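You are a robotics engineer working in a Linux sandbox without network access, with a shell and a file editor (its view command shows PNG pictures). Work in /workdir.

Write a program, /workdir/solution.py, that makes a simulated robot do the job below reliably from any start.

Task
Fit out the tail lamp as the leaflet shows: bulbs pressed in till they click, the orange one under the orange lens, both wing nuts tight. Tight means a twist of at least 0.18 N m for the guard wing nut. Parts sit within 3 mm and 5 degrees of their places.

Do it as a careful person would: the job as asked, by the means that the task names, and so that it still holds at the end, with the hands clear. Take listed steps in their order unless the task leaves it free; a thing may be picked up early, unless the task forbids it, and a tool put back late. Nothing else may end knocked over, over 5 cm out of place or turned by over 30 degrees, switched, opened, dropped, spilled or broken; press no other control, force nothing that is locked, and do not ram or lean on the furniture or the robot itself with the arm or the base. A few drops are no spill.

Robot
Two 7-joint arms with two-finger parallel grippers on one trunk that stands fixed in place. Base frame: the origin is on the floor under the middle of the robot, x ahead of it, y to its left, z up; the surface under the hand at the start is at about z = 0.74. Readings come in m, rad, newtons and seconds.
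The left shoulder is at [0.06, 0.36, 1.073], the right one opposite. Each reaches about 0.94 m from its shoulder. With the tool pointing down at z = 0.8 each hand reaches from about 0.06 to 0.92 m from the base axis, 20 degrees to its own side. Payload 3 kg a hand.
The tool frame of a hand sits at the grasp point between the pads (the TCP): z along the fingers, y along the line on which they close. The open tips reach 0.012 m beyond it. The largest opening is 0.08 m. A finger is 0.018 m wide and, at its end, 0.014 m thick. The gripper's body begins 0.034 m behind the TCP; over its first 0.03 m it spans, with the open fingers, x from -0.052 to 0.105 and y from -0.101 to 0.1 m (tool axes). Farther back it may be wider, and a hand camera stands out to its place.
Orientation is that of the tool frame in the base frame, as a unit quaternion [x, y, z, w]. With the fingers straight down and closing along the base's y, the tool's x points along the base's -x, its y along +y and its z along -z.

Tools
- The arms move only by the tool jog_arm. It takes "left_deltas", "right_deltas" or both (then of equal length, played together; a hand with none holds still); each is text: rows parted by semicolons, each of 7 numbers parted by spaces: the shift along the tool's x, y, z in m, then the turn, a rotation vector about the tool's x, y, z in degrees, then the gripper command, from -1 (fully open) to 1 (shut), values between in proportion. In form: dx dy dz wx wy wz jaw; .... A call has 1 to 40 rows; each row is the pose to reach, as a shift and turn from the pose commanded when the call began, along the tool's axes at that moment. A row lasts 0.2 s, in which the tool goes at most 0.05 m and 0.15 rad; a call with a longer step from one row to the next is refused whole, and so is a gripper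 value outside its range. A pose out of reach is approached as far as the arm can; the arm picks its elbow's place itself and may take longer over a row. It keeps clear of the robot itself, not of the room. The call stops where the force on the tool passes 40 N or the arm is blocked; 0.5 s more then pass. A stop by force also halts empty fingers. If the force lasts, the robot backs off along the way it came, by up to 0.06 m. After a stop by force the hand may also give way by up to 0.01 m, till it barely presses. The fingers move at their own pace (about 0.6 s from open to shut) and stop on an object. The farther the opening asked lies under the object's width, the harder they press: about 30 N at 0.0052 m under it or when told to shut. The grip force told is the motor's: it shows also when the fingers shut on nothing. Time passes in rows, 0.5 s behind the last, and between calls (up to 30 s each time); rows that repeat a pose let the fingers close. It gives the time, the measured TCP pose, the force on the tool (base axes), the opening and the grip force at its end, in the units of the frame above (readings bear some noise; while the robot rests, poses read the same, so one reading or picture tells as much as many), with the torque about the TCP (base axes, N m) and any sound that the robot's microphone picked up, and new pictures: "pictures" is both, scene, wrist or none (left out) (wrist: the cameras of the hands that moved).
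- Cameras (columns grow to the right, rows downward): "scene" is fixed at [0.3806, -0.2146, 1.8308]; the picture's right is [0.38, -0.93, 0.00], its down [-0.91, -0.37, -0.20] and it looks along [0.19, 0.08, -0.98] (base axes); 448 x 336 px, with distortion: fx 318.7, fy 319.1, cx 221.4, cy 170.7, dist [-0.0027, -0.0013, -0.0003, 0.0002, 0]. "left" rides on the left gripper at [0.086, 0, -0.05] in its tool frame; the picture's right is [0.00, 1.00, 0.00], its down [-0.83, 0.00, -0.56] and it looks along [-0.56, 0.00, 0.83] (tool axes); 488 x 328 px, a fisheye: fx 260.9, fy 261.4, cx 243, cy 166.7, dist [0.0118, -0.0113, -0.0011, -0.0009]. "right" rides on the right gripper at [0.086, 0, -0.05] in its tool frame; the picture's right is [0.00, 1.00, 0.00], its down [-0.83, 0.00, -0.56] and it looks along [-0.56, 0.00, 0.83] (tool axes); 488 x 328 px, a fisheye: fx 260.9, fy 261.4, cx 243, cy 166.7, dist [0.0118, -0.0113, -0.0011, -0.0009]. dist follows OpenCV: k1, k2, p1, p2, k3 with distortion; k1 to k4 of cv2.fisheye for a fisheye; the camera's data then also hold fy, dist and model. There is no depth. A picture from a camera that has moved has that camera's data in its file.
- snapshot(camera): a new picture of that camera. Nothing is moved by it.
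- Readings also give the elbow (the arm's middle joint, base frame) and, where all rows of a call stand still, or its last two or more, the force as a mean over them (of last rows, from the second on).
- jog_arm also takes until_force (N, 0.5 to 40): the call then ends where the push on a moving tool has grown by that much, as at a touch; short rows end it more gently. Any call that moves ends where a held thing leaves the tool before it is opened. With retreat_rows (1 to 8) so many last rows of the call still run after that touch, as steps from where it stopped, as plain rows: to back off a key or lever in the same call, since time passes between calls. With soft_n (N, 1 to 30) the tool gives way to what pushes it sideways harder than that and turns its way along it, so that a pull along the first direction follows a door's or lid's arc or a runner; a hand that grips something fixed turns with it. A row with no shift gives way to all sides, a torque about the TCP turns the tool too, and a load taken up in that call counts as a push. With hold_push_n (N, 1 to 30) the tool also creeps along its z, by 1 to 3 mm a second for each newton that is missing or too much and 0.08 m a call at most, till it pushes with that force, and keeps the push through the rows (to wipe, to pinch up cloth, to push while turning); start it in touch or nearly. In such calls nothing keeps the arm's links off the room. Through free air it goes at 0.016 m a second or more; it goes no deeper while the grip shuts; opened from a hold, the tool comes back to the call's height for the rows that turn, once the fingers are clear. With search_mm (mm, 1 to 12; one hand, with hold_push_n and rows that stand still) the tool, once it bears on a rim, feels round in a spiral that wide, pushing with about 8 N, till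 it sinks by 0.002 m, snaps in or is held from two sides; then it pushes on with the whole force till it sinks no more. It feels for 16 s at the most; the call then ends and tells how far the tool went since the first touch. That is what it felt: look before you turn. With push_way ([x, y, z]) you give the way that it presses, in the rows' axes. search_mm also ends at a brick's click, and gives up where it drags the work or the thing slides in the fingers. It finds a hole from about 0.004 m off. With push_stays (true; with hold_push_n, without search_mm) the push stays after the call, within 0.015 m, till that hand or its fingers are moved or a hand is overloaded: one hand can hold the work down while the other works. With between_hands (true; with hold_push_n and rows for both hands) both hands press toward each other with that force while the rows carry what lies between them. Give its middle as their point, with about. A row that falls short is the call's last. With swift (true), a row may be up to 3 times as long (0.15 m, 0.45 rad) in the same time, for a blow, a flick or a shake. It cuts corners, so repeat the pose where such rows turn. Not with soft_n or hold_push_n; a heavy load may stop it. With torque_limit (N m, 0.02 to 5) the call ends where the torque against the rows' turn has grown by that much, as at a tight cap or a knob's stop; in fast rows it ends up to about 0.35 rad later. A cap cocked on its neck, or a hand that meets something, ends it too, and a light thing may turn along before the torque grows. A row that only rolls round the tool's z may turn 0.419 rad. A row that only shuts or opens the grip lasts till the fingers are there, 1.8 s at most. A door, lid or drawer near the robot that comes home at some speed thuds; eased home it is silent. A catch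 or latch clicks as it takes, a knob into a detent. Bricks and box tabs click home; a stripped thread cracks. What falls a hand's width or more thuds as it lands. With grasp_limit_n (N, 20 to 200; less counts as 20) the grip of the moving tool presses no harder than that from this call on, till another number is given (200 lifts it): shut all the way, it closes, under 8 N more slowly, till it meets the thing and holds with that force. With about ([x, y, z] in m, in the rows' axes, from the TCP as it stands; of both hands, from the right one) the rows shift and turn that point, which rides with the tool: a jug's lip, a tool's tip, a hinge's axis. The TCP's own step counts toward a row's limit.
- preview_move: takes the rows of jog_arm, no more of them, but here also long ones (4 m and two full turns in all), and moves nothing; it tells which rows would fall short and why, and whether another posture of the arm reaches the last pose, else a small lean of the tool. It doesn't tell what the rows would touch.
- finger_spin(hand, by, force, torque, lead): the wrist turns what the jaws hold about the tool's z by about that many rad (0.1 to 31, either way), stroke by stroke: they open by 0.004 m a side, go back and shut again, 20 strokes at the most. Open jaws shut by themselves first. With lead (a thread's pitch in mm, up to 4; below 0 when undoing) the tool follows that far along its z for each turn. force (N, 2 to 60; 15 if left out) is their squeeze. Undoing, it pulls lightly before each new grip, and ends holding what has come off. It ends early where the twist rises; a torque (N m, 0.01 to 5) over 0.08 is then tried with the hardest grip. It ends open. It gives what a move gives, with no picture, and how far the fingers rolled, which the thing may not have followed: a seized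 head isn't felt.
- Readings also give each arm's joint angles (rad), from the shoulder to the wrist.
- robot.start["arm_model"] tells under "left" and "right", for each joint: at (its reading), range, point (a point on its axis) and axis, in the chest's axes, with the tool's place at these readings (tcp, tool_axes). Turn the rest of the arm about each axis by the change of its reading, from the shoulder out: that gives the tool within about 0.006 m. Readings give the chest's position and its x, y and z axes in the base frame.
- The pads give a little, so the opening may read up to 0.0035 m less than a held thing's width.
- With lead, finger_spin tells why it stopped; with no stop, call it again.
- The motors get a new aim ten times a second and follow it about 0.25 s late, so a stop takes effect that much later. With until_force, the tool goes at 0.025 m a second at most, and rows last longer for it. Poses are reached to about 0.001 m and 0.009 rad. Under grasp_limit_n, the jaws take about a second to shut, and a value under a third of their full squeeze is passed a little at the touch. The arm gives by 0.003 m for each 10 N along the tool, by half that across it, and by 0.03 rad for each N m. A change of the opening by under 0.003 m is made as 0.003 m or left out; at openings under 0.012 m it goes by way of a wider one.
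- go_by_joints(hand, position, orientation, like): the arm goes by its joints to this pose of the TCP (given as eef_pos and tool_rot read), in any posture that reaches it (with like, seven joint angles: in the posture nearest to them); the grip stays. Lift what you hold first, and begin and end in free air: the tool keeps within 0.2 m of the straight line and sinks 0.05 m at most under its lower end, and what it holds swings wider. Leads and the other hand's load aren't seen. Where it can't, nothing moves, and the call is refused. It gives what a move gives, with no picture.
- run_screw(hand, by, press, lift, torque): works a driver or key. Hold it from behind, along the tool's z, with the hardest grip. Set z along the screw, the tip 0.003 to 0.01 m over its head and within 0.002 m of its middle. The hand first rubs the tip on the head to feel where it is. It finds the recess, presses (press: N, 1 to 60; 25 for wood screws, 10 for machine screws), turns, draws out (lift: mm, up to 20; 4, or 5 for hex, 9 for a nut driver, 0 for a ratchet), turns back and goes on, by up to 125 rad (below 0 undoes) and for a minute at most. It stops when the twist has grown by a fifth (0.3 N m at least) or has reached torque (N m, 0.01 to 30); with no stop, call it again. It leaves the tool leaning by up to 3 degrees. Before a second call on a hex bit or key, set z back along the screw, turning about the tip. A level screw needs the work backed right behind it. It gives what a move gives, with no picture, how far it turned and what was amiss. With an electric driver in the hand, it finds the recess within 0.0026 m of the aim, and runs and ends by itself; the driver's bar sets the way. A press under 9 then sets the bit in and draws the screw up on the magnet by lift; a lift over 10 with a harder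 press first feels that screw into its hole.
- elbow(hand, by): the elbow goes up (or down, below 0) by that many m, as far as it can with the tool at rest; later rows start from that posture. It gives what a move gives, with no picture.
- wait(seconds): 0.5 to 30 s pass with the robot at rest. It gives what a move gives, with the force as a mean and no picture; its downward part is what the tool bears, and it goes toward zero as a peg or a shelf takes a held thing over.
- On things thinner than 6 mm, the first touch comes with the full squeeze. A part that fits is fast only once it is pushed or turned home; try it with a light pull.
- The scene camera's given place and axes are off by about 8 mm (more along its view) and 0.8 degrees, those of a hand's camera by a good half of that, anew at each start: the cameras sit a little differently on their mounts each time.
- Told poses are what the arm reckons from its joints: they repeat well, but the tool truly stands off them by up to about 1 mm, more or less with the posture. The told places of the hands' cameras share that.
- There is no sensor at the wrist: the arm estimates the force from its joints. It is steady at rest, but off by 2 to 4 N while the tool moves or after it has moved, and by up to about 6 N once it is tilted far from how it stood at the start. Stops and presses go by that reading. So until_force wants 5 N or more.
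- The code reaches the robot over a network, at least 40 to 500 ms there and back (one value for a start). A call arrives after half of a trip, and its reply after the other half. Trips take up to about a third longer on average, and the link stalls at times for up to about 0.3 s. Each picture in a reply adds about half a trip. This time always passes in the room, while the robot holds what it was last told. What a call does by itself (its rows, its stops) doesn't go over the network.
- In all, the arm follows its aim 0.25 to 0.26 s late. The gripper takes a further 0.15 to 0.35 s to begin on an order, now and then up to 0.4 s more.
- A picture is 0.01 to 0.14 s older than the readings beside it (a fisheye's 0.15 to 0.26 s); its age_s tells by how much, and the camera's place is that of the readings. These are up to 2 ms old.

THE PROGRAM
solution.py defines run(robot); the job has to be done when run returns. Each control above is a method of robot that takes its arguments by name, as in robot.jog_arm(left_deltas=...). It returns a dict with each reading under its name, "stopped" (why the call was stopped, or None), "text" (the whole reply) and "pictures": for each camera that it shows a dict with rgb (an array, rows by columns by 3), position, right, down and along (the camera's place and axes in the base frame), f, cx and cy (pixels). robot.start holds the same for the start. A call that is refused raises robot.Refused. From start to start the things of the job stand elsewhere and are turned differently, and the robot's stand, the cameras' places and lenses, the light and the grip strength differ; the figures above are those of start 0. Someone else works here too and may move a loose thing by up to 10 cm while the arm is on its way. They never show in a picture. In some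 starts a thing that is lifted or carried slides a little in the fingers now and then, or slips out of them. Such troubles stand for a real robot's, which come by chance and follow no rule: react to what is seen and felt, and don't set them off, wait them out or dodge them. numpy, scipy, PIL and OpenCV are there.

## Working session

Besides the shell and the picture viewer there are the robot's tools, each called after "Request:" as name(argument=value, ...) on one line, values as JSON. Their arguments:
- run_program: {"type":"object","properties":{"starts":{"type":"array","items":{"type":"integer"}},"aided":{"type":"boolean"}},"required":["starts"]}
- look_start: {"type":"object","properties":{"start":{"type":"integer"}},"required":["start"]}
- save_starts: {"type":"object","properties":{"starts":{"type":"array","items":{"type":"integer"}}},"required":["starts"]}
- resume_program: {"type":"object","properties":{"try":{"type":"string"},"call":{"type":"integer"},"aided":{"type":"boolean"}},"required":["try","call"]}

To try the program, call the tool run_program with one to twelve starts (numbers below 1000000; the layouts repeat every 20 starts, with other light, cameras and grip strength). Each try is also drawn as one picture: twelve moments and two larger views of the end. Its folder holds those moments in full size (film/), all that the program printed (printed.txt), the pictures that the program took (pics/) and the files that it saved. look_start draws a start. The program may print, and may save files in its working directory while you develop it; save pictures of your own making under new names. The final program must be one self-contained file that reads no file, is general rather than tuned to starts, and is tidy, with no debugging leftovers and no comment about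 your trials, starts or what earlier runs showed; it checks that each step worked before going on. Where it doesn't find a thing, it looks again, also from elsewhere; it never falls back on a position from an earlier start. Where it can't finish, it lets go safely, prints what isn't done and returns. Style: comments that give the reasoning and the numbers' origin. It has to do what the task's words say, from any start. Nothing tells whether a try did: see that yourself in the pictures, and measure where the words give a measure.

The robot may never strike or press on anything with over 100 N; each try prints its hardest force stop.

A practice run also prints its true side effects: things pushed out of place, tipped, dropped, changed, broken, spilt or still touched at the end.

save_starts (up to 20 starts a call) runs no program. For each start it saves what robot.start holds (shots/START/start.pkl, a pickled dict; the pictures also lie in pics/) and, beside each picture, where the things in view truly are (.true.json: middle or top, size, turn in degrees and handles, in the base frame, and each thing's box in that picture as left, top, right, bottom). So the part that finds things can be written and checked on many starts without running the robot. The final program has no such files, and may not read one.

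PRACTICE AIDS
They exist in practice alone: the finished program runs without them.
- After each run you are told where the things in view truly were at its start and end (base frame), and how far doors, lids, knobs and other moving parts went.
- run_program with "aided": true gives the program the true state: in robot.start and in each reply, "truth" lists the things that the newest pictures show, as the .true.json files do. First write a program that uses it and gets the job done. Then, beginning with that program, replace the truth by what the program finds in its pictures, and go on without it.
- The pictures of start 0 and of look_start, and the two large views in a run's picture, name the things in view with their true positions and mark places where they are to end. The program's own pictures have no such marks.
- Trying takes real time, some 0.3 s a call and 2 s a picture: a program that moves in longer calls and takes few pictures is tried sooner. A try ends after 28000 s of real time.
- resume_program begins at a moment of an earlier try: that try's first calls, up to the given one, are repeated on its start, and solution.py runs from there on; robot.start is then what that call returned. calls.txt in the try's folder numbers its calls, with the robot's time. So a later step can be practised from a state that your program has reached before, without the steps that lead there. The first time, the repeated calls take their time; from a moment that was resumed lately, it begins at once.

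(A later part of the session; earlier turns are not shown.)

```bash
cd /workdir && cat src/h_steps.py src/z_run.py
```

```text
# ------------------------------------------------------------------------------------------------
# The steps of the leaflet
# ------------------------------------------------------------------------------------------------

# A lying bulb can't be taken by its dome, so it is handed over, with the hands meeting in a V.
GIVING = frame(np.array([0, 1, -1]), np.array([0, -1, -1]))
TAKING = frame(np.array([0, -1, -1]), np.array([0, 1, -1]))
DOME_GRIP = 0.0165  # from the bulb's middle to the TCP of the hand that plugs it in
BLADE_TIP = DOME_GRIP + 0.023

# Nor can a lying nut be taken from its wings' side. Its V is wider, since the grippers stand crosswise.
GIVING_NUT = frame(-X, turn(X, -60) @ -Z)

NUT_GRIP = 0.0145  # from the nut's middle up to the TCP, so that the fingertips clear its body
NUT_OPENING = 0.013  # leaves the wings 25 degrees of play either way
PRIED = 0.0085  # an opening wider than the wings (3 mm) and the stud between them (6 mm) account for
THREAD_PITCH = 0.001

MOST_TROUBLES = 8  # with one kind of part, before the job is given up


def by_dome(bulb):
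    return Grasp(bulb.at(DOME_GRIP * Z), TAKING, 0.036, 0.019)


def by_tips(nut):
    """Across the wings, round the other hand's finger, and 30 degrees off the nut's axis to clear that hand."""
    away = nut.axes[:, 1] * np.sign(nut.axes[:, 1] @ GIVING_NUT[:, 2])
    axes = frame(away, -nut.axes[:, 2]) @ turn(Y, -30)
    return Grasp(nut.at(0.003 * Z) - 0.006 * axes[:, 2], axes, 0.042, 0.031)


def find_blade(view, tcp, axes):
    """A held bulb's blade, seen end-on as a light bar before the darker collar.

    Gives the blade's middle in the tool frame, and for each turn from 0 to 179 degrees how sharp
    the bar's long edges come out when the picture is summed that way.
    """
    light = np.log(view.rgb.mean(2) + 4)

    def sampled(points):
        return view.sample(light, tcp + points @ axes.T)

    # The collar's end, 10 mm in radius and 10.5 mm behind the tip, is darker than the gripper.
    middles = grid((BLADE_TIP - 0.0105) * Z, 0.008, 0.005, 0.2 * MM).reshape(-1, 1, 3)
    spokes = np.array([way(b) for b in range(0, 360, 6)])
    rim = sampled(middles + 0.0105 * spokes) - sampled(middles + 0.0095 * spokes)
    middle = middles[np.clip(rim, 0, 0.7).mean(1).argmax(), 0] + 0.0105 * Z
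    strip = grid(np.zeros(3), 0.006, 0.0035, 0.2 * MM)
    profiles = np.array([sampled(middle + strip @ turn(Z, angle).T).mean(0) for angle in range(180)])
    return middle, (np.diff(profiles) ** 2).sum(1)


class Fitter(Worker):
    started_nut = None  # a nut that is on its thread but not tight yet

    def fit_bulb(self):
        self.fetch(BULBS, [self.left])
        self.hand_over(GIVING, by_dome)
        for _ in range(3):
            self.measure_blade()
            if self.plug_in():
                return
        raise Trouble("the bulb would not go into its socket")

    def meeting_place(self):
        """Over the lane, and high enough for the left camera to get under the bulb."""
        return np.array([self.bench.lamp.at(LANE_X + 0.02, 0, 0)[0], 0.0, 0.96])

    def hand_over(self, giving, grasp_of):
        """The left hand offers its part with these axes, and the right takes it by the grasp that suits it there."""
        left, right = self.hands
        self.travel(left, (self.meeting_place(), giving))
        left.home_in((self.meeting_place(), giving))
        part = left.held.placed(left.tcp, left.axes)
        grasp = grasp_of(part)
        right.opening = grasp.opening
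        self.travel(right, grasp.backed_off(0.13), alone=False)
        right.move(grasp.backed_off(0.035))
        right.home_in(grasp.backed_off(0.035))
        if right.feel(grasp.pose, stride=0.005) > 3 * MM:
            raise Trouble(f"the hands met before the {part.kind.name} could be handed over")
        right.shut(40)
        if abs(right.width - grasp.width) > grasp.slack:
            raise Trouble(f"the right hand's grip on the {part.kind.name} reads {right.width / MM:.1f} mm")
        right.held = part.within(*grasp.pose)
        left.open(left.width + 0.012)
        back = left.tcp - 0.03 * giving[:, 2]
        left.move((back, giving), (back + 0.03 * grasp.axes[:, 2], giving), stride=0.015)

    def measure_blade(self):
        """Finds how the blade stands in the right hand.

        The two pictures are half a turn of that hand apart, so that the errors of the other arm
        and its camera cancel.
        """
        left, right = self.hands
        tcp = self.meeting_place() - 0.02 * TAKING[:, 2]
        end_on = sighting(tcp + BLADE_TIP * TAKING[:, 2], 0.085, turn(X, -56) @ GIVING)
        aside = end_on[0] + [0, 0.08, 0.02], end_on[1]
        left.opening = 0.08
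        if np.linalg.norm(right.tcp - tcp) > 0.03:
            self.travel(right, (tcp, TAKING))
            self.travel(left, aside, alone=False)
        right.move((tcp, TAKING))
        left.move(end_on)
        found = [find_blade(left.look(), right.tcp, right.axes)]
        for start, by in ((0, 180), (180, -180), (0, 180)):
            right.roll(tcp, TAKING @ turn(Z, start), by)
            right.stand()
            found = [found[-1], find_blade(left.look(), right.tcp, right.axes)]
            turns = [sharpness.argmax() for _, sharpness in found]
            if abs(wrap(turns[0] - turns[1], 180)) < 4:
                break
        else:
            turns = None
        left.move(aside)
        if not turns:
            raise Trouble("the bulb's blade can't be made out")
        tip = (found[0][0] + found[1][0]) / 2 * [1, 0, 1]  # the pads centre it along y
        right.held = Part(right.held.kind, tip - 0.023 * Z, turn(Z, turns[1]) @ turn(X, 180))

    def plug_in(self):
        """Tells whether the bulb is in; if its blade missed the slot, it is still held.

        The blade slides 6 mm into the slot, and needs up to 30 N for the last 3 mm.
        """
        hand = self.right
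        seat, placing = self.bench.seat(hand.held.kind), self.placing(hand, hand.held, hand.width)
        if not placing:
            raise Trouble("the hand has no room at the socket")
        hand.heard = ""
        if self.lower(hand, placing.pose, beyond=0.008) > -3 * MM:
            hand.stand(10, hold_push_n=10, search_mm=3)
        if hand.tcp[2] > placing.tcp[2] - 3 * MM:
            hand.shift(0.04 * Z)
            return False
        hand.press()
        self.bench.fitted.append(seat)
        self.let_go(hand, 0.007)
        if "snap" not in hand.heard:
            self.press_home(hand, seat)
        return True

    def press_home(self, hand, seat):
        """Presses on the dome with the shut fingers, as hard as the robot may."""
        on_top = seat.at((0.023 + FINGERTIP) * Z), tool(hand.easy_yaw(seat.centre))
        hand.shut(25)
        self.lower(hand, on_top, beyond=0.0)
        hand.press()
        proud = hand.tcp[2] - on_top[0][2]
        hand.shift(0.04 * Z)
        if "snap" not in hand.heard and abs(proud) > 1.5 * MM:
            self.bench.fitted.remove(seat)
            raise Trouble(f"the {seat.kind.name} did not click home")

    def check_hold(self, hand):
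        """Looks at the held part, which may have slid between the pads or turned about their axis.

        One picture tells that to about 2 mm and 4 degrees, so less than that is taken for no change.
        """
        part = hand.held.placed(hand.tcp, hand.axes)
        seen = refine(part, [self.look(hand)], (0.008, 0.0003, 0.008, 0.5, 15, 0.5), hand.axes)
        slid = np.linalg.norm(seen.centre - part.centre) > 2.5 * MM or angle_between(seen.axes[:, 2], part.axes[:, 2]) > 5
        if slid and seen.match > GOOD_MATCH:
            hand.held = seen.within(hand.tcp, hand.axes)
        return seen

    def set_in(self, kinds):
        """Fits a bowl, a lens or the guard, none of which needs force."""
        hand = self.fetch(kinds, self.hands)
        seat = self.bench.seat(hand.held.kind)
        for look in (True, False):
            placing = self.placing(hand, hand.held, hand.width)
            if not placing:
                raise Trouble(f"the hand has no room to set the {seat.kind.name} in")
            if look:
                self.travel(hand, (placing.tcp + 0.04 * Z, placing.axes))
                self.check_hold(hand)
        start = 0.025 if seat.kind is GUARD else 0.015  # the guard meets the studs 17 mm over its seat
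        proud = self.lower(hand, placing.pose, 0.0 if seat.kind is BOWL else 2 * MM, start)
        for _ in range(3):
            if proud > 2.5 * MM:
                hand.stand(3, hold_push_n=6, search_mm=3)
                proud = hand.tcp[2] - placing.tcp[2]
        if proud > 2.5 * MM:
            raise Trouble(f"the {seat.kind.name} stays {proud / MM:.0f} mm over its seat")
        self.let_go(hand)
        self.confirm(hand, seat)

    def confirm(self, hand, seat):
        seen = refine(seat, [self.look(hand)], (0.005, 0.005, 0.005, 10, 10, 3))
        self.bench.fitted.append(seat)
        return seen

    def stand_nut_up(self, next_hand):
        """The nut is set down 10 degrees off upright, which keeps the camera off the table."""
        self.fetch((NUT,), [self.left], lambda nut: not standing(nut))
        self.hand_over(GIVING_NUT, by_tips)
        self.lay_down(self.right, next_hand, DOWN @ turn(Y, -20))

    def start_nut(self):
        """Sets a nut on its stud and gives it the first half turn."""
        seat = self.bench.seat(NUT)
        hand = self.nut_hand(seat)
        if not any(part.kind is NUT and standing(part) for part in self.bench.loose):
            self.stand_nut_up(hand)
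        self.fetch((NUT,), [hand], standing)
        axes = tool(hand.easy_yaw(seat.centre) + 90)
        tcp = seat.at(0.0145 * Z) - axes @ hand.held.centre  # with the nut's base on the stud's tip
        self.lower(hand, (tcp, axes), beyond=0.013, start=0.01)
        for _ in range(3):
            if tcp[2] - hand.tcp[2] < 0.006:
                hand.stand(3, hold_push_n=6, search_mm=2.5)
        if not 0.006 < tcp[2] - hand.tcp[2] < 0.012:  # it slides 8.5 mm down the stud before its thread meets
            raise Trouble("the wing nut did not go onto its stud")
        hand.roll(hand.tcp, axes, 180, swing=15, hold_push_n=5)
        self.started_nut = hand.held.placed(hand.tcp, hand.axes)
        self.let_go(hand)

    def nut_hand(self, nut):
        return self.left if nut.centre[1] > self.bench.lamp.middle[1] else self.right

    def find_started_nut(self, hand):
        """Looks where the started nut sits, how high, and how its wings stand."""
        nut, views = self.started_nut, self.close_views(hand, self.started_nut)
        guesses = [Part(NUT, at_height(nut.centre, SEATS[NUT][1] + rise), turn(Z, yaw))
                   for rise, yaw in product((0.001, 0.005), range(0, 180, 30))]
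        seen = max((refine(guess, views, (0.003, 0.003, 0.004, 2, 2, 30)) for guess in guesses), key=lambda p: p.match)
        if seen.filled(views) < -0.7:
            self.started_nut = None
        if seen.match < GOOD_MATCH:
            raise Trouble("the wing nut was not seen on its stud")
        self.started_nut = seen
        return seen

    def tighten_nut(self):
        """Turns the started nut by its wings, half a turn to a stroke, till it is tight.

        The wrist's torque reading is too rough to tell that, but the grip can: the wings pry the
        fingers apart with a lever of at least their width, 18 mm, which at 20 N takes 0.36 N m.
        Some 30 degrees later the whole lamp would turn, so near the guard the strokes go in such steps.
        """
        hand, seat_z = self.nut_hand(self.started_nut), SEATS[NUT][1]
        nut = self.find_started_nut(hand)
        last, wings = hand.easy_yaw(nut.centre) - 100, bearing(nut.axes[:, 0])
        hand.opening = NUT_OPENING
        self.travel(hand, (nut.centre + (NUT_GRIP + 0.012) * Z, tool(last + 90)))
        for _ in range(18):
            point, yaw = nut.centre + NUT_GRIP * Z, last + 45 + (wings - last - 45) % 180
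            hand.roll(point + 0.012 * Z, hand.axes, hand.lean_and_yaw(point, hand.axes)[1] - yaw)
            if hand.feel((point, tool(yaw)), force=10) > 3 * MM:
                raise Trouble("the fingers did not get down beside the nut's wings")
            hand.shut(20)
            if not 1.5 * MM < hand.width < PRIED:
                raise Trouble(f"the grip on the nut's wings reads {hand.width / MM:.1f} mm")
            near = nut.centre[2] - seat_z < 2.5 * MM
            yaws = np.linspace(yaw, last, int(np.ceil((yaw - last) / 27)) + 1 if near else 2)
            for start, end in zip(yaws, yaws[1:]):
                hand.roll(point, tool(start), start - end, torque_limit=0.9)
                if hand.width > PRIED:
                    if not near:
                        raise Trouble("the wing nut binds before it should be down")
                    self.bench.fitted.append(Part(NUT, nut.centre, turn(Z, end + 20)))
                    self.started_nut = None
                    return self.let_go(hand)
            wings = hand.lean_and_yaw(point, hand.axes)[1]
            nut.centre[2] = max(nut.centre[2] - (yaw - wings) / 360 * THREAD_PITCH, seat_z)
            hand.open(NUT_OPENING)
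        raise Trouble("the wing nut does not get tight")

    def fit_nut(self):
        if not self.started_nut:
            self.start_nut()
        self.tighten_nut()

    def free_hands(self):
        """Lays down what is held; the empty hand goes first, since it may be in the other's way."""
        for hand in sorted(self.hands, key=lambda h: h.held is not None):
            if hand.held:
                hand.shift(0.03 * Z)
                end_on = hand.held.kind in BULBS and abs(hand.held.axes[2, 2]) > 0.7
                self.lay_down(hand, hand, tool(180, 45) if end_on else DOWN if hand.held.kind in BULBS else None)
            elif hand.tcp[2] < 0.99:
                self.let_go(hand)

    def stand_down(self):
        """Leaves both hands empty and clear of the work, as far as they still can move."""
        for _ in range(3):
            with suppress(Trouble):
                if any(hand.held for hand in self.hands):
                    self.free_hands()
                for hand in sorted(self.hands, key=lambda h: h.tcp[2]):
                    self.park(hand)
                return

    def unfitted(self, kind):
        return kind.count - sum(part.kind is kind for part in self.bench.fitted) if self.bench else kind.count

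    def persist(self, step, done):
        """Repeats a step till all is done. After a trouble it frees the hands and looks at the bench anew."""
        troubles, troubled = 0, False
        while not done():
            try:
                if troubled:
                    self.free_hands()
                    if self.calibrated:
                        self.survey()
                troubled = False
                step()
            except Trouble as trouble:
                print(f"Trouble: {trouble}.")
                troubles, troubled, self.rounds = troubles + 1, True, self.rounds + 1
                if troubles == MOST_TROUBLES:
                    raise


def run(robot):
    fitter = Fitter(robot)
    stages = {BULBS: fitter.fit_bulb, (BOWL,): lambda: fitter.set_in((BOWL,)), LENSES: lambda: fitter.set_in(LENSES),
              (GUARD,): lambda: fitter.set_in((GUARD,)), (NUT,): fitter.fit_nut}
    try:
        fitter.persist(fitter.find_lamp, lambda: fitter.calibrated)
        for kinds, step in stages.items():
            fitter.persist(step, lambda: not any(map(fitter.unfitted, kinds)))
        print("The lamp is fitted out.")
    except Trouble as trouble:
        undone = [f"{fitter.unfitted(kind)} x {kind.name}" for kinds in stages for kind in kinds if fitter.unfitted(kind)]
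        print(f"Stopped, since {trouble}. Not fitted: {', '.join(undone)}.")
    fitter.stand_down()
```

```bash
cd /workdir && cat dev/rec.py dev/all.py dev/full.py dev/res.py dev/build.sh dev/ld.py; ls dev runs | head -100
```

```text
# ---- dev recorder
import pickle as _pk, time as _tm
np.set_printoptions(precision=4, suppress=True, linewidth=200)
REC=dict(n=0,truth=[],t0=_tm.time(),w=None,tag='',quiet=False)
_NAMES={'clear bulb':'clear bulb','orange bulb':'orange bulb','bowl':'reflector bowl','wing nut':'guard wing nut','guard':'lamp guard'}
_print=print; _LOG=open('log.txt','w'); _JL=open('joints.txt','w')
def say(*a): _print('[%5.0f %4.0f]'%(REC['w'].readings['time'],_tm.time()-REC['t0']),*a,flush=True,file=_LOG)
def print(*a): say(*a); _print(*[str(x)[:130] for x in a],flush=True)
def true_of(part):
    ts=[t for t in REC['truth'] if t['name']==_NAMES.get(part.kind.name,part.kind.name)]
    return min(ts,key=lambda t:np.linalg.norm(part.centre-t['centre'])) if ts else None
def cmp(part):
    t=true_of(part)
    return '%s at %s tilt %.0f m%.2f'%(part.kind.name,part.centre,part.tilt,part.match)+(' roll %.0f'%np.degrees(np.arcsin(part.axes[2,0])) if part.kind is NUT else '')+(' | err %s true tilt %s yaw %s'%(np.round((part.centre-t['centre'])*1000,1),t['tilt'],t['yaw']) if t else '')
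class _Robot:
    def __init__(s,r): s.r=r; s.Refused=r.Refused; s.start=r.start; s.calls=0
    def __getattr__(s,k):
        f=getattr(s.r,k)
        def g(**kw):
            try: out=f(**kw)
            except s.Refused as e: say('   REFUSED',k,str(e)[:60],'after call',s.calls,'like' in kw and (np.degrees(REC['w'].readings[kw['hand']+'_joint angles']).round(),np.degrees(kw['like']).round())); raise
            s.calls+=1
            if k=='snapshot':
                REC['truth']=out.get('truth') or []; w=REC['w']; h=w.left if kw['camera']=='left' else w.right
                import inspect as _in
                tag='/'.join(fr.function for fr in _in.stack()[2:6])
                _pk.dump(dict(pic=out['pictures'][kw['camera']],truth=REC['truth'],tag=tag,state=state(w),hand=h.name),open('look_%04d.pkl'%s.calls,'wb'))
            elif k in ('jog_arm','go_by_joints'):
                w=REC['w']
                if k=='go_by_joints': kw[kw['hand']+'_deltas']=';'*98
                for h in ('left','right'):
                    if h+'_deltas' in kw: _print(s.calls,'%.0f'%out['time'],h[0],len(kw[h+'_deltas'].split(';')),np.array(out[h+'_eef_pos']).round(3),'j',np.degrees(out[h+'_joint angles']).round(),'el',np.array(out[h+'_elbow']).round(2),[l[:200] for l in out['text'].split('\n') if l.split(':')[0] not in out and 'joints allow' not in l and l.strip()],file=_JL,flush=True)
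                if w.bench:
                    g=out['right_elbow'][1]-w.bench.lamp.middle[1]
                    if g<REC.get('elbow',-0.42)-0.005: REC['elbow']=g; say('   elbow y rel %.3f'%g,'call',s.calls)
                if out.get('heard'): say('   heard',out['heard'],'call',s.calls)
                st=out['stopped'] or ''
                if st and not any(x in st for x in ('changed by as much','sank and bears')): say('   stopped:',st[:150],'call',s.calls)
            return out
        return g
def _p(p): return None if p is None else (KINDS.index(p.kind),p.centre,p.axes)
def state(w):
    b=w.bench
    return dict(hands={h.name:dict(tcp=h.tcp,axes=h.axes,width=h.width,opening=h.opening,mount=h.mount,dark_grey=h.dark_grey,bias=h.bias,held=_p(h.held)) for h in w.hands},
        lamp=b and (b.lamp.middle,b.lamp.yaw),loose=b and [_p(p) for p in b.loose],fitted=b and [_p(p) for p in b.fitted],rounds=w.rounds,started=_p(getattr(w,'started_nut',None)))
def restore(w,st):
    P=lambda p: p and Part(KINDS[p[0]],p[1],p[2])
    for h in w.hands:
        for k in ('opening','mount','dark_grey','bias'): setattr(h,k,st['hands'][h.name][k])
        h.held=P(st['hands'][h.name]['held'])
    w.bench=Bench(Lamp(*st['lamp'])); w.bench.loose=[P(p) for p in st['loose']]; w.bench.fitted=[P(p) for p in st['fitted']]; w.rounds=st['rounds']; w.calibrated=True; w.started_nut=P(st.get('started'))
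_init=Worker.__init__
def _i(s,robot):
    REC['w']=s; REC['t0']=_tm.time(); REC['robot']=_Robot(robot); _init(s,REC['robot'])
Worker.__init__=_i
def wrap_log(cls,name,before=None,after=None):
    f=getattr(cls,name)
    def g(s,*a,**k):
        if before: before(s,*a,**k)
        out=f(s,*a,**k)
        if after: after(s,out,*a,**k)
        return out
    setattr(cls,name,g)
wrap_log(Worker,'find_lamp',after=lambda s,o:say('lamp',s.bench.lamp.middle,round(s.bench.lamp.yaw,2),'bias',s.left.bias*1000))
wrap_log(Worker,'survey',after=lambda s,o:say('survey missing',[(k.name,s.bench.missing(k)) for k in KINDS if s.bench.missing(k)],'call',REC['robot'].calls))
wrap_log(Worker,'inspect',after=lambda s,o,h,p:say('  inspect',h.name,[cmp(q) for q in o if q.kind is p.kind] or 'LOST '+cmp(p)))
wrap_log(Worker,'pick',before=lambda s,h,p,g:say('  pick',h.name,p.kind.name,'call',REC['robot'].calls,'tcp',g.tcp,'lean %.0f open %.0f w %.0f cost %.1f feel %.0f'%(angle_between(g.axes[:,2],-Z),g.opening*1e3,g.width*1e3,g.cost,g.feel*1e3)))
wrap_log(Hand,'shut',after=lambda s,o,f:say('    shut',s.name,s.width,s.read('finger_force'),'z %.4f'%s.tcp[2],'F',s.read('contact_force')))
wrap_log(Worker,'lower',after=lambda s,o,h,p,*a,**k:say('    lowered',h.name,'over %.1f'%(o*1000),'xy err',np.round((h.tcp-p[0])[:2]*1000,1),'at',p[0]))

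def calls(): return REC['robot'].calls
def _save(s,name): _pk.dump(state(s),open('state_%04d.pkl'%calls(),'wb')); say('==',name,'call',calls())
for _n in ('fit_bulb','set_in','start_nut','tighten_nut'): wrap_log(Fitter,_n,before=lambda s,*a,_n=_n:_save(s,_n+' '+' '.join(k.name for x in a for k in x[:1])))
wrap_log(Fitter,'free_hands',before=lambda s:say('RECOVER call',calls()))
wrap_log(Worker,'lay_down',before=lambda s,h,n,l=None:say('  lay_down',h.name,h.held.kind.name,'lean',l is not None and round(angle_between(l[:,2],-Z)),'call',calls()))
wrap_log(Fitter,'find_started_nut',before=lambda s,h:REC.update(sn=s.started_nut),after=lambda s,o,h:say('    nut seen',np.round((o.centre-REC['sn'].centre)*1000,1),'yaw',round(bearing(o.axes[:,0])),cmp(o)))
wrap_log(Hand,'press',after=lambda s,o:say('    pressed',s.tcp,'F',s.read('contact_force')))
wrap_log(Fitter,'hand_over',before=lambda s,*a:say('  hand_over call',calls()))
_fb=find_blade
def find_blade(v,t,a):
    p,c=_fb(v,t,a); b=c.argmax(); say('    blade',b,np.round(p[:2]*1000,1),'%.2f/%.3f'%(c[b],np.roll(c,-b)[25:-25].max())); return p,c
def _hold(s,h): REC['prior']=h.held
wrap_log(Fitter,'check_hold',before=_hold,after=lambda s,o,h:say('    hold moved',np.round((o.within(h.tcp,h.axes).centre-REC['prior'].centre)*1000,1),'%.1f deg'%angle_between(o.within(h.tcp,h.axes).axes[:,2],REC['prior'].axes[:,2]),cmp(o)))
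wrap_log(Fitter,'confirm',after=lambda s,o,h,seat:say('    confirm off',np.round((o.centre-seat.centre)*1000,1),cmp(o)))
wrap_log(Hand,'stand',after=lambda s,o,*a,**k:k.get('hold_push_n') and say('    push',k,'tcp',s.tcp,'F',s.read('contact_force'),'w',s.width))
def _roll(s,o,p,a,d,*x,**k):
    if 'torque_limit' in k: say('      roll %.0f z %.4f ff %s w %s Tz %s'%(d,s.tcp[2],s.read('finger_force'),s.width,s.read('wrist_torque')[2]),s.read('contact_force'))
wrap_log(Hand,'roll',after=_roll)

def guarded(f):
    def g(robot):
        try: f(robot)
        except Exception as e:
            import traceback; say(traceback.format_exc()); _print('CRASH',repr(e)[:150],[fr.name for fr in traceback.extract_tb(e.__traceback__) if fr.name!='g'])
    return g
MOST_TROUBLES=3
@guarded
def run(robot):
    f=Fitter(robot)
    stages = {BULBS: f.fit_bulb, (BOWL,): lambda: f.set_in((BOWL,)), LENSES: lambda: f.set_in(LENSES), (GUARD,): lambda: f.set_in((GUARD,)), (NUT,): f.fit_nut}
    f.persist(f.find_lamp, lambda: f.calibrated)
    for kinds, step in stages.items():
        try: f.persist(step, lambda: not any(map(f.unfitted, kinds)))
        except Trouble: print('GAVE UP',kinds[0].name); f.free_hands(); f.survey()
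    f.stand_down(); print('END',calls())
run=guarded(run)
# usage: python3 dev/res.py run statecall 'body' [offset]  -> solution.py that resumes there
import sys,pickle,subprocess,glob
run,n,body=sys.argv[1],int(sys.argv[2]),sys.argv[3]
f=glob.glob(f'runs/{run}/state_{n:04d}.pkl')
st=pickle.load(open(f[0],'rb')) if f else pickle.load(open(f'runs/{run}/look_{n:04d}.pkl','rb'))['state']
s0=int(run.split('start')[1]); S=pickle.load(open(f'shots/{s0%20}/start.pkl','rb'))
call=n-int(sys.argv[4]) if len(sys.argv)>4 else n
open('dev/_r.py','w').write(f'''
MOST_TROUBLES=3
@guarded
def run(robot):
    robot.start.setdefault('arm_model',_pk.loads({pickle.dumps(S['arm_model'])!r}))
    f=Fitter(robot); restore(f,_pk.loads({pickle.dumps(st)!r})); REC['robot'].calls={call}
    stage=lambda step,*kinds: f.persist(step,lambda: not any(map(f.unfitted,kinds)))
'''+''.join('    '+l+'\n' for l in body.split('\n'))+"    print('END',calls())\n")
subprocess.run(['dev/build.sh','dev/_r.py']); print('resume at',call)
#!/bin/sh
# usage: dev/build.sh [extra dev files]; builds solution.py
cd /workdir
if [ $# -eq 0 ]; then cat src/*.py > solution.py; else cat src/*.py dev/rec.py "$@" > solution.py; fi
python3 -c "compile(open('solution.py').read(),'s','exec')" && wc -l solution.py
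import pickle,glob,sys,time,numpy as np
sys.path.insert(0,'/workdir')
from mont import mont
np.set_printoptions(precision=3,suppress=True,linewidth=200)
for _f in sorted(glob.glob('/workdir/src/*.py')): exec(compile(open(_f).read(),_f,'exec'))
RUNS=['018_start%d'%s for s in (2,3,4,6,7,9,10,11,16,17,18,19)]+['017_start%d'%s for s in (1,5,12,15)]
def load(run,mask=True):
    D=pickle.load(open(f'/workdir/runs/{run}/data.pkl','rb'))
    for hand in ('left','right'):
        m,H,yaw=D['info'][hand]; es=[e for e in D['log'] if e['hand']==hand]
        for e in es: e['view']=View(e['pic'],m,np.ones(3),np.zeros(3))
        P=np.concatenate([grid(at_height(H,0.79)+y*way(yaw+90),0.03,0.006,0.002) for y in (-0.084,0,0.084)])
        x=np.concatenate([e['view'].sample(e['view'].rgb,P).reshape(-1,3) for e in es if e['tag']=='cal']); x=x[x.min(1)>1]
        w=x[(x[:,1]<np.percentile(x[:,1],80))].mean(0); D['grey_'+hand]=w
        for e in es:
            e['view'].calibrate(m,w)
            if mask: e['view'].hide([b.grown(0.002).placed(e['tcp'],e['axes']) for b in finger_blocks(e['width'])+BODY_BLOCKS[:1]])
    return D
def show(ims,scale=1,cols=4,out='v/m.png'):
    o=[]
    for im in ims:
        im=np.asarray(im)
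        if im.ndim==2: im=np.dstack([np.clip(im*127+127,0,255)]*3)
        o.append(np.ascontiguousarray(np.clip(im,0,255).astype(np.uint8)[...,::-1]))
    mont(o,out,scale,cols)
def alltruth(D):
    out=[]
    for e in D['log']:
        for t in e['truth'] or []:
            if not any(o['name']==t['name'] and np.linalg.norm(np.subtract(o['centre'],t['centre']))<0.01 for o in out): out.append(t)
    return out
def crop(v,im,c,half=48):
    uv=v.pixels(np.array(c)); return cv2.getRectSubPix(np.asarray(im,np.float32),(2*half,2*half),(float(uv[0]),float(uv[1])))
def overlay(v,parts,c=None,half=48,k=3,im=None):
    im=v.rgb*1.25 if im is None else np.dstack([im*127+127]*3)
    if c is None: o=np.zeros(2); big=im
    else:
        o=np.round(v.pixels(np.array(c)))-half; big=cv2.getRectSubPix(im.astype(np.float32),(2*half,2*half),(float(o[0]+half-0.5),float(o[1]+half-0.5)))
    big=np.clip(cv2.resize(big,None,fx=k,fy=k,interpolation=cv2.INTER_CUBIC),0,255).astype(np.uint8)
    for p in parts:
        for u in (v.pixels(p.outline(v)[0])-o+0.5)*k-0.5: cv2.circle(big,tuple(int(x) for x in np.round(u)),1 if k>1 else 0,(0,255,255),-1)
    return big
KIND={'clear bulb':CLEAR_BULB,'orange bulb':ORANGE_BULB,'reflector bowl':BOWL,'guard wing nut':NUT,'red lens':RED_LENS,'orange lens':ORANGE_LENS,'white lens':WHITE_LENS,'lamp guard':GUARD}
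def closeups(D,word):
    es=[e for e in D['log'] if e['tag'][0]=='close' and word in e['tag'][1]]
    return [(es[i]['tag'][1],np.array(es[i]['tag'][2]),[es[i]['view'],es[i+1]['view']],es[i]) for i in range(0,len(es),2)]
class FakeHand(Hand):
    def __init__(s,name,st):
        s.name=name; s.side=1 if name=='left' else -1; s.shoulder=np.array([0.06,0.36*s.side,1.073]); s.st=st
        s.opening=st['opening']; s.mount=st['mount']; s.dark_grey=st['dark_grey']; s.bias=st['bias']; s.held=_P(st['held'])
    tcp=property(lambda s:s.st['tcp']); axes=property(lambda s:s.st['axes']); width=property(lambda s:s.st['width'])
def _P(p): return p and Part(KINDS[p[0]],p[1],p[2])
def look(f):
    e=pickle.load(open(f,'rb')); st=e['state']; hs={n:FakeHand(n,st['hands'][n]) for n in ('left','right')}
    h=hs[e['hand']]; o=hs['left' if e['hand']=='right' else 'right']
    v=View(e['pic'],h.mount,h.dark_grey,h.bias); v.hide([b.grown(2*MM) for b in h.blocks[:7]]); v.hide([b.grown(0.01) for b in o.blocks])
    e['view']=v; e['h']=h; e['o']=o; e['file']=f
    if st['lamp']:
        b=Bench(Lamp(*st['lamp'])); b.loose=[_P(p) for p in st['loose']]; b.fitted=[_P(p) for p in st['fitted']]; e['bench']=b
    return e
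def looks(run,word=''):
    out=[]
    for f in sorted(glob.glob(f'/workdir/runs/{run}/look_*.pkl')):
        if word in pickle.load(open(f,'rb'))['tag']: out.append(look(f))
    return out
dev:
_r.py
all.py
base0.py
base1.py
build.sh
bulbs.py
cam0.py
collect.py
e1.py
e2.py
e3.py
e4.py
full.py
ld.py
rec.py
res.py
src_v1
src_v2
src_v3
src_v4
sub.py

runs:
002_start1
003_start0
004_start0
005_start0
006_start0
007_start0
008_start0
009_start0
010_start0
011_start0
012_start0
013_start0
014_start0
015_start0
016_start0
017_start1
017_start12
017_start15
017_start5
018_start10
018_start11
018_start16
018_start17
018_start18
018_start19
018_start2
018_start3
018_start4
018_start6
018_start7
018_start9
019_start0
019_start3
020_start1
020_start10
020_start17
020_start2
020_start4
020_start7
021_start1
022_start0
022_start1
022_start2
022_start4
022_start7
022_start9
023_start0
024_start0
024_start1
024_start12
024_start17
024_start5
024_start9
025_start0
026_start0
027_start0
```

```bash
cd /workdir && ls runs/027_start0 | head -50; awk '$1>=838 && $1<=860' runs/027_start0/joints.txt | cut -c1-260; sed -n '240,262p' runs/027_start0/calls.txt | cut -c1-250
```

```text
calls.txt
film
film.png
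joints.txt
log.txt
look_0604.pkl
look_0606.pkl
look_0721.pkl
look_0723.pkl
look_0726.pkl
look_0738.pkl
look_0740.pkl
look_0743.pkl
look_0754.pkl
look_0756.pkl
look_0760.pkl
look_0780.pkl
look_0782.pkl
look_0786.pkl
look_0799.pkl
look_0801.pkl
look_0862.pkl
look_0864.pkl
look_0866.pkl
look_0870.pkl
look_0872.pkl
look_0874.pkl
look_0876.pkl
look_0879.pkl
look_0881.pkl
pics
printed.txt
solution.py
state_0601.pkl
state_0717.pkl
state_0796.pkl
state_0876.pkl
838 1410 r 10 [ 0.603 -0.206  0.825] j [ 44.  29. -28. 123.  25.  33.  38.] el [ 0.24 -0.24  1.31] []
839 1411 r 1 [ 0.603 -0.205  0.825] j [ 45.  29. -28. 123.  25.  33.  38.] el [ 0.24 -0.23  1.31] []
840 1414 r 11 [ 0.602 -0.204  0.837] j [  10.   24.    6.  124.   -4.   32. -122.] el [ 0.26 -0.32  1.33] []
841 1415 r 6 [ 0.603 -0.205  0.824] j [  10.   26.    5.  124.   -5.   30. -122.] el [ 0.27 -0.31  1.32] []
842 1417 r 1 [ 0.602 -0.206  0.825] j [  10.   26.    5.  124.   -5.   30. -122.] el [ 0.27 -0.32  1.32] []
843 1420 r 10 [ 0.603 -0.206  0.825] j [ 47.  30. -30. 123.  27.  34.  37.] el [ 0.24 -0.23  1.31] []
844 1421 r 1 [ 0.603 -0.206  0.825] j [ 47.  30. -30. 123.  27.  34.  37.] el [ 0.24 -0.23  1.31] []
845 1424 r 11 [ 0.603 -0.204  0.835] j [  12.   25.    4.  124.   -3.   31. -123.] el [ 0.26 -0.31  1.33] []
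846 1426 r 6 [ 0.602 -0.204  0.824] j [  12.   26.    4.  124.   -3.   30. -122.] el [ 0.27 -0.31  1.32] []
847 1427 r 1 [ 0.602 -0.205  0.823] j [  12.   26.    4.  124.   -3.   30. -122.] el [ 0.27 -0.31  1.32] []
848 1430 r 3 [ 0.603 -0.205  0.823] j [  18.   26.   -2.  124.    2.   30. -101.] el [ 0.26 -0.3   1.32] []
849 1432 r 3 [ 0.603 -0.205  0.826] j [ 23.  26.  -6. 124.   6.  31. -77.] el [ 0.26 -0.29  1.32] []
850 1433 r 3 [ 0.603 -0.205  0.826] j [ 28.  26. -11. 124.   9.  30. -54.] el [ 0.26 -0.28  1.32] []
851 1434 r 3 [ 0.604 -0.205  0.825] j [ 34.  27. -17. 123.  15.  31. -32.] el [ 0.25 -0.26  1.32] []
852 1436 r 3 [ 0.604 -0.206  0.826] j [ 38.  28. -21. 124.  19.  31.  -9.] el [ 0.25 -0.25  1.32] []
853 1437 r 3 [ 0.603 -0.206  0.825] j [ 42.  29. -26. 123.  23.  33.  14.] el [ 0.25 -0.24  1.31] []
854 1438 r 3 [ 0.603 -0.206  0.825] j [ 48.  30. -31. 123.  28.  34.  36.] el [ 0.24 -0.22  1.31] []
855 1441 r 1 [ 0.603 -0.206  0.824] j [ 48.  31. -31. 122.  28.  34.  36.] el [ 0.24 -0.22  1.31] []
856 1443 r 11 [ 0.599 -0.202  0.83 ] j [  13.   25.    3.  124.   -3.   32. -123.] el [ 0.26 -0.31  1.32] []
857 1445 r 5 [ 0.6   -0.203  0.83 ] j [  14.   25.    2.  125.   -1.   30. -124.] el [ 0.26 -0.31  1.33] []
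858 1446 r 1 [ 0.598 -0.203  0.828] j [  14.   25.    2.  125.   -1.   30. -123.] el [ 0.26 -0.31  1.32] []
859 1448 r 3 [ 0.598 -0.204  0.868] j [  14.   20.    2.  125.   -1.   35. -123.] el [ 0.24 -0.31  1.34] []
860 1449 r 2 [ 0.598 -0.204  0.868] j [  14.   20.    2.  125.   -1.   35. -123.] el [ 0.24 -0.31  1.34] []
240 423.4 s jog_arm
241 423.5 s snapshot
242 424.8 s jog_arm
243 425.7 s go_by_joints
244 426.9 s jog_arm
245 427.9 s jog_arm
246 429.6 s jog_arm
247 431.2 s jog_arm
248 432.4 s jog_arm
249 432.6 s snapshot
250 434.3 s jog_arm
251 436.6 s go_by_joints
252 436.7 s snapshot
253 439.8 s go_by_joints
254 439.9 s snapshot
255 442.6 s jog_arm
256 445.6 s go_by_joints
257 445.8 s snapshot
258 448.8 s jog_arm
259 450.2 s jog_arm
260 451.4 s jog_arm
261 452.9 s jog_arm
262 455.5 s go_by_joints
```

```bash
cd /workdir && for s in 0 1 5 9 12 17; do grep -h "hold moved" runs/024_start$s/log.txt | cut -c18-150 | sed 's/ at \[[^]]*\]//'; done | sort -k8,9 | awk '{print}' | head -60; echo; for s in 0 1 5 9 12 17; do grep -h "confirm" runs/024_start$s/log.txt | cut -c18-150 | sed 's/ at \[[^]]*\]//'; done | head -60
```

```text
hold moved [ 1.5  0.3 -1. ] 0.1 deg bowl tilt 0 m0.86 | err [-1.5 -1.3  0.5] true tilt 0 yaw 25.0
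hold moved [ 0.7 -0.  -1. ] 1.2 deg red lens tilt 1 m0.66 | err [-0.7  1.   0.5] true tilt 0 yaw -88.0
hold moved [ 0.4 -0.4  1. ] 2.9 deg red lens tilt 3 m0.86 | err [-0.2  1.4 -1.1] true tilt 0 yaw 160.0
hold moved [-0.2 -0.1 -0.8] 0.7 deg bowl tilt 1 m0.53 | err [ 0.2 -0.1  0.5] true tilt 0 yaw 2.0
hold moved [-0.4  0.1  0.2] 0.9 deg bowl tilt 1 m0.90 | err [-1.   0.7  0.2] true tilt 0 yaw 39.0
hold moved [1.6 0.3 0.3] 0.2 deg bowl tilt 0 m0.80 | err [-0.4 -1.4  0.3] true tilt 0 yaw -68.0
hold moved [ 0.2 -0.  -0.3] 0.9 deg bowl tilt 1 m0.91 | err [-0.5  0.4  0.4] true tilt 1 yaw -60.0
hold moved [ 0.3  0.3 -0.6] 0.5 deg bowl tilt 1 m0.57 | err [-0.6 -0.7  0.1] true tilt 0 yaw 0.0
hold moved [ 0.4  0.2 -0.1] 0.7 deg bowl tilt 1 m0.74 | err [-1.1  0.6 -0. ] true tilt 0 yaw -91.0
hold moved [ 0.5 -0.1 -0.2] 0.2 deg bowl tilt 0 m0.92 | err [-0.5 -0.   0.2] true tilt 1 yaw 59.0
hold moved [ 1.  -0.3 -0.9] 0.7 deg bowl tilt 1 m0.79 | err [-0.4 -1.7  1.1] true tilt 1 yaw 48.0
hold moved [ 1.1 -0.1 -1.2] 0.3 deg bowl tilt 0 m0.77 | err [-1.  -1.2  0.7] true tilt 0 yaw 102.0
hold moved [ 1.4  0.1 -0.7] 0.3 deg bowl tilt 0 m0.81 | err [-0.5 -1.   0.7] true tilt 0 yaw -40.0
hold moved [ 1.5  0.6 -1.5] 0.3 deg bowl tilt 0 m0.85 | err [-0.7 -0.4  1.4] true tilt 0 yaw 166.0
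hold moved [ 1.6  0.2 -0.8] 0.1 deg bowl tilt 0 m0.76 | err [-0.9 -0.7  0.9] true tilt 0 yaw 99.0
hold moved [ 1.6  0.3 -0.8] 0.7 deg bowl tilt 1 m0.76 | err [-0.8 -1.3  1.6] true tilt 1 yaw -136.0
hold moved [ 1.9  0.6 -1.6] 0.3 deg bowl tilt 0 m0.70 | err [-0.9 -1.3  1.6] true tilt 0 yaw 26.0
hold moved [ 1.9 -0.1  0.2] 0.6 deg bowl tilt 1 m0.66 | err [-0.9 -2.2  0.6] true tilt 1 yaw -3.0
hold moved [ 2.   0.4 -1.2] 0.2 deg bowl tilt 0 m0.84 | err [-0.7 -0.7  0.8] true tilt 0 yaw 114.0
hold moved [ 2.2 -0.4 -1.5] 0.2 deg bowl tilt 0 m0.64 | err [-1.  -1.9  1.7] true tilt 0 yaw 157.0
hold moved [ 2.4  0.3 -1.6] 0.5 deg bowl tilt 0 m0.71 | err [-0.8 -1.2  1.7] true tilt 0 yaw 91.0
hold moved [ 0.2  0.6 -0.3] 0.1 deg guard tilt 0 m0.85 | err [-0.1  0.4  0.9] true tilt 0 yaw -90.0
hold moved [ 0.2 -0.8 -0.9] 0.2 deg guard tilt 0 m0.83 | err [0.  0.5 1.5] true tilt 0 yaw -90.0
hold moved [ 0.5  0.4 -1.4] 0.4 deg guard tilt 1 m0.77 | err [-0.4 -0.4  1.2] true tilt 1 yaw -90.0
hold moved [-0.6 -0.4 -1. ] 0.2 deg guard tilt 0 m0.82 | err [ 1.1 -0.3  1.2] true tilt 0 yaw -90.0
hold moved [ 0.3 -0.3  0.8] 3.5 deg red lens tilt 4 m0.80 | err [ 0.2  1.6 -0.8] true tilt 0 yaw -92.0
hold moved [ 0.5 -0.4  0.3] 3.3 deg red lens tilt 3 m0.80 | err [ 0.7  1.  -0.4] true tilt 0 yaw -89.0
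hold moved [ 0.6 -0.2  1.2] 4.0 deg red lens tilt 4 m0.81 | err [-0.8  1.1 -0.6] true tilt 0 yaw -75.0
hold moved [-0.9  0.5 -0. ] 1.3 deg red lens tilt 1 m0.66 | err [0.1 0.1 0.4] true tilt 1 yaw -177.0
hold moved [ 0.1 -0.2  0.3] 0.6 deg white lens tilt 0 m0.73 | err [ 0.7  0.5 -0.1] true tilt 0 yaw -92.0
hold moved [ 0.2 -0.5  0.7] 1.0 deg white lens tilt 1 m0.68 | err [-0.3  1.5 -0.7] true tilt 0 yaw -87.0
hold moved [ 0.5 -0.3  0.5] 1.0 deg white lens tilt 1 m0.68 | err [ 0.   0.2 -0.4] true tilt 0 yaw -90.0
hold moved [-0.2  0.3 -1.5] 1.3 deg guard tilt 1 m0.86 | err [-0.5  0.4  1.9] true tilt 1 yaw -90.0
hold moved [-1.2  0.1  4.1] 7.2 deg orange lens tilt 7 m0.59 | err [-0.3  2.  -4. ] true tilt 0 yaw -87.0
hold moved [-1.2  0.3  2.4] 2.6 deg orange lens tilt 3 m0.60 | err [ 1.  1. -2.] true tilt 0 yaw -86.0
hold moved [-1.2 -0.1  3.6] 4.1 deg orange lens tilt 4 m0.59 | err [ 1.7  0.5 -4. ] true tilt 0 yaw -78.0
hold moved [-1.6 -0.2  3.7] 5.7 deg orange lens tilt 5 m0.52 | err [ 1.3  1.3 -4. ] true tilt 1 yaw -77.0
hold moved [0.  0.9 1.2] 2.5 deg orange lens tilt 3 m0.49 | err [-0.3  0.8 -0.8] true tilt 0 yaw 21.0
hold moved [-0.1  0.1  1.1] 0.7 deg red lens tilt 1 m0.61 | err [ 0.7  1.1 -1.3] true tilt 0 yaw -80.0
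hold moved [-0.1 -0.3  0.4] 3.3 deg red lens tilt 3 m0.67 | err [ 0.4  0.2 -0.3] true tilt 0 yaw -92.0
hold moved [-0.7 -0.2  1.9] 0.8 deg red lens tilt 1 m0.54 | err [ 1.5  0.2 -1.3] true tilt 0 yaw -89.0
hold moved [0.4 0.4 0.5] 1.2 deg red lens tilt 1 m0.60 | err [-0.1  1.  -0.5] true tilt 0 yaw -82.0
hold moved [-0.1 -0.1  0.1] 1.3 deg white lens tilt 1 m0.64 | err [-0.2  1.5  0.2] true tilt 0 yaw -101.
hold moved [1.  0.4 0.1] 1.4 deg white lens tilt 1 m0.75 | err [-0.8 -0.1 -0.6] true tilt 0 yaw -101.0

confirm off [ 0.  -0.2  0.7] bowl tilt 2 m0.41 | err [0.3 0.6 0.7] true tilt 0 yaw 166.0
confirm off [-0.4  0.1  0.7] bowl tilt 2 m0.42 | err [-0.3 -0.1  0.7] true tilt 0 yaw 114.0
confirm off [-0.1  0.1  0.6] bowl tilt 2 m0.45 | err [-0.2 -0.1  0.6] true tilt 0 yaw 90.0
confirm off [-0.1  0.3  0.6] bowl tilt 2 m0.44 | err [-0.3  0.1  0.6] true tilt 0 yaw 24.0
confirm off [-0.7  0.9  1.7] white lens tilt 3 m0.84 | err [-1.   1.7  1.7] true tilt 0 yaw -88.0
confirm off [-0.7 -0.8  1.9] red lens tilt 2 m0.78 | err [-0.7  0.   1.9] true tilt 0 yaw -82.0
confirm off [-0.8  1.9  2.2] red lens tilt 2 m0.82 | err [-0.9  1.7  2.2] true tilt 0 yaw 146.0
confirm off [-0.6  0.4  2.1] orange lens tilt 2 m0.70 | err [-1.4  0.2  2.1] true tilt 0 yaw 21.0
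confirm off [-0.1 -0.5  5.5] guard tilt 2 m0.42 | err [-0.2  0.4  5.5] true tilt 0 yaw -90.0
confirm off [ 0.4 -0.4  0.8] bowl tilt 1 m0.42 | err [ 0.7 -0.5  0.8] true tilt 0 yaw 104.0
confirm off [-0.2  0.2  0.4] bowl tilt 1 m0.46 | err [ 0.1 -0.9  0.4] true tilt 0 yaw 47.0
confirm off [0.4 0.3 0.2] bowl tilt 2 m0.44 | err [ 0.8 -0.8  0.2] true tilt 0 yaw 2.0
confirm off [-1.2  1.9  2.1] red lens tilt 2 m0.85 | err [-0.8  0.8  2.1] true tilt 0 yaw -178.0
confirm off [-0.4 -0.6  1.8] red lens tilt 2 m0.75 | err [ 0.  -0.7  1.8] true tilt 0 yaw -92.0
confirm off [-0.6  0.8  2. ] white lens tilt 3 m0.81 | err [-0.2 -0.3  2. ] true tilt 0 yaw -101.0
confirm off [-2.3 -0.8  2.1] orange lens tilt 3 m0.77 | err [-0.  -1.   2.1] true tilt 0 yaw -77.0
confirm off [-1.4 -0.8  5.6] guard tilt 2 m0.41 | err [-0.  -0.9  5.6] true tilt 0 yaw -89.0
confirm off [ 0.2  0.7 -0. ] bowl tilt 1 m0.50 | err [-0.3 -0.2 -0. ] true tilt 0 yaw 24.0
confirm off [-0.1  0.1 -0.2] bowl tilt 2 m0.43 | err [ 0.4  0.2 -0.2] true tilt 0 yaw -136.0
confirm off [-1.3 -0.7  0.6] bowl tilt 6 m0.38 | err [-0.9 -0.6  0.6] true tilt 0 yaw 99.0
confirm off [ 0.6  0.5 -0.3] bowl tilt 2 m0.44 | err [-0.1 -0.4 -0.3] true tilt 0 yaw 0.0
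confirm off [-0.7 -0.4  1. ] red lens tilt 2 m0.81 | err [-0.2 -0.3  1. ] true tilt 0 yaw -80.0
confirm off [-0.7  1.8  2.2] red lens tilt 2 m0.81 | err [-1.3  0.9  2.2] true tilt 0 yaw -72.0
confirm off [-1.2  0.4  1.9] white lens tilt 3 m0.81 | err [-1.   1.5  1.9] true tilt 0 yaw -90.0
confirm off [-1.  -0.3  1.7] orange lens tilt 2 m0.72 | err [-0.4 -0.3  1.7] true tilt 0 yaw -86.0
confirm off [ 0.2 -0.8  6.4] guard tilt 1 m0.41 | err [-0.4 -0.8  6.4] true tilt 0 yaw -90.0
confirm off [-0.9  0.6  0. ] bowl tilt 0 m0.47 | err [0.2 1.  0. ] true tilt 0 yaw 41.0
confirm off [-0.9 -0.1  0.1] bowl tilt 2 m0.49 | err [0.1 0.3 0.1] true tilt 0 yaw -59.0
confirm off [-1.5 -0.2 -1.1] bowl tilt 3 m0.48 | err [-0.6  1.2 -1.1] true tilt 0 yaw -91.0
confirm off [ 0.1 -0.1 -0.1] bowl tilt 1 m0.51 | err [-0.1  0.3 -0.1] true tilt 0 yaw 59.0
confirm off [-1.9 -1.7  2.3] orange lens tilt 2 m0.73 | err [-0.8 -0.3  2.3] true tilt 0 yaw -90.0
confirm off [-1.  -0.3  2.2] red lens tilt 2 m0.78 | err [-1.   0.1  2.2] true tilt 0 yaw -88.0
confirm off [-0.2  1.7  1.7] red lens tilt 3 m0.80 | err [-0.3  2.   1.7] true tilt 0 yaw -90.0
confirm off [0.  0.9 2.4] white lens tilt 3 m0.83 | err [-0.2  2.3  2.4] true tilt 0 yaw -100.0
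confirm off [-1.   0.9  1.7] guard tilt 0 m0.58 | err [-1.   1.2  1.7] true tilt 0 yaw -90.0
confirm off [ 0.   0.7 -0.1] bowl tilt 2 m0.52 | err [ 1.2 -0.1 -0.1] true tilt 0 yaw -68.0
confirm off [0.3 0.  0.3] bowl tilt 1 m0.43 | err [1.2 0.2 0.3] true tilt 0 yaw -41.0
confirm off [-0.  -0.2  0.1] bowl tilt 2 m0.44 | err [ 0.6 -0.   0.1] true tilt 0 yaw -3.0
confirm off [ 0.8  0.2 -0.3] bowl tilt 1 m0.50 | err [ 0.2 -0.6 -0.3] true tilt 0 yaw 157.0
confirm off [-0.3  0.2  0.7] red lens tilt 1 m0.86 | err [ 0.6 -0.5  0.7] true tilt 0 yaw -88.0
confirm off [-0.4  0.3  2.6] red lens tilt 2 m0.83 | err [0.2 1.5 2.6] true tilt 0 yaw -90.0
confirm off [-0.8  0.4  2.1] white lens tilt 2 m0.82 | err [-0.5  0.6  2.1] true tilt 0 yaw -92.0
confirm off [-1.1 -0.6  1.6] orange lens tilt 2 m0.73 | err [ 0.  -0.4  1.6] true tilt 0 yaw -77.0
confirm off [ 0.2 -0.6  6. ] guard tilt 1 m0.41 | err [ 1.  -0.4  6. ] true tilt 0 yaw -90.0
```

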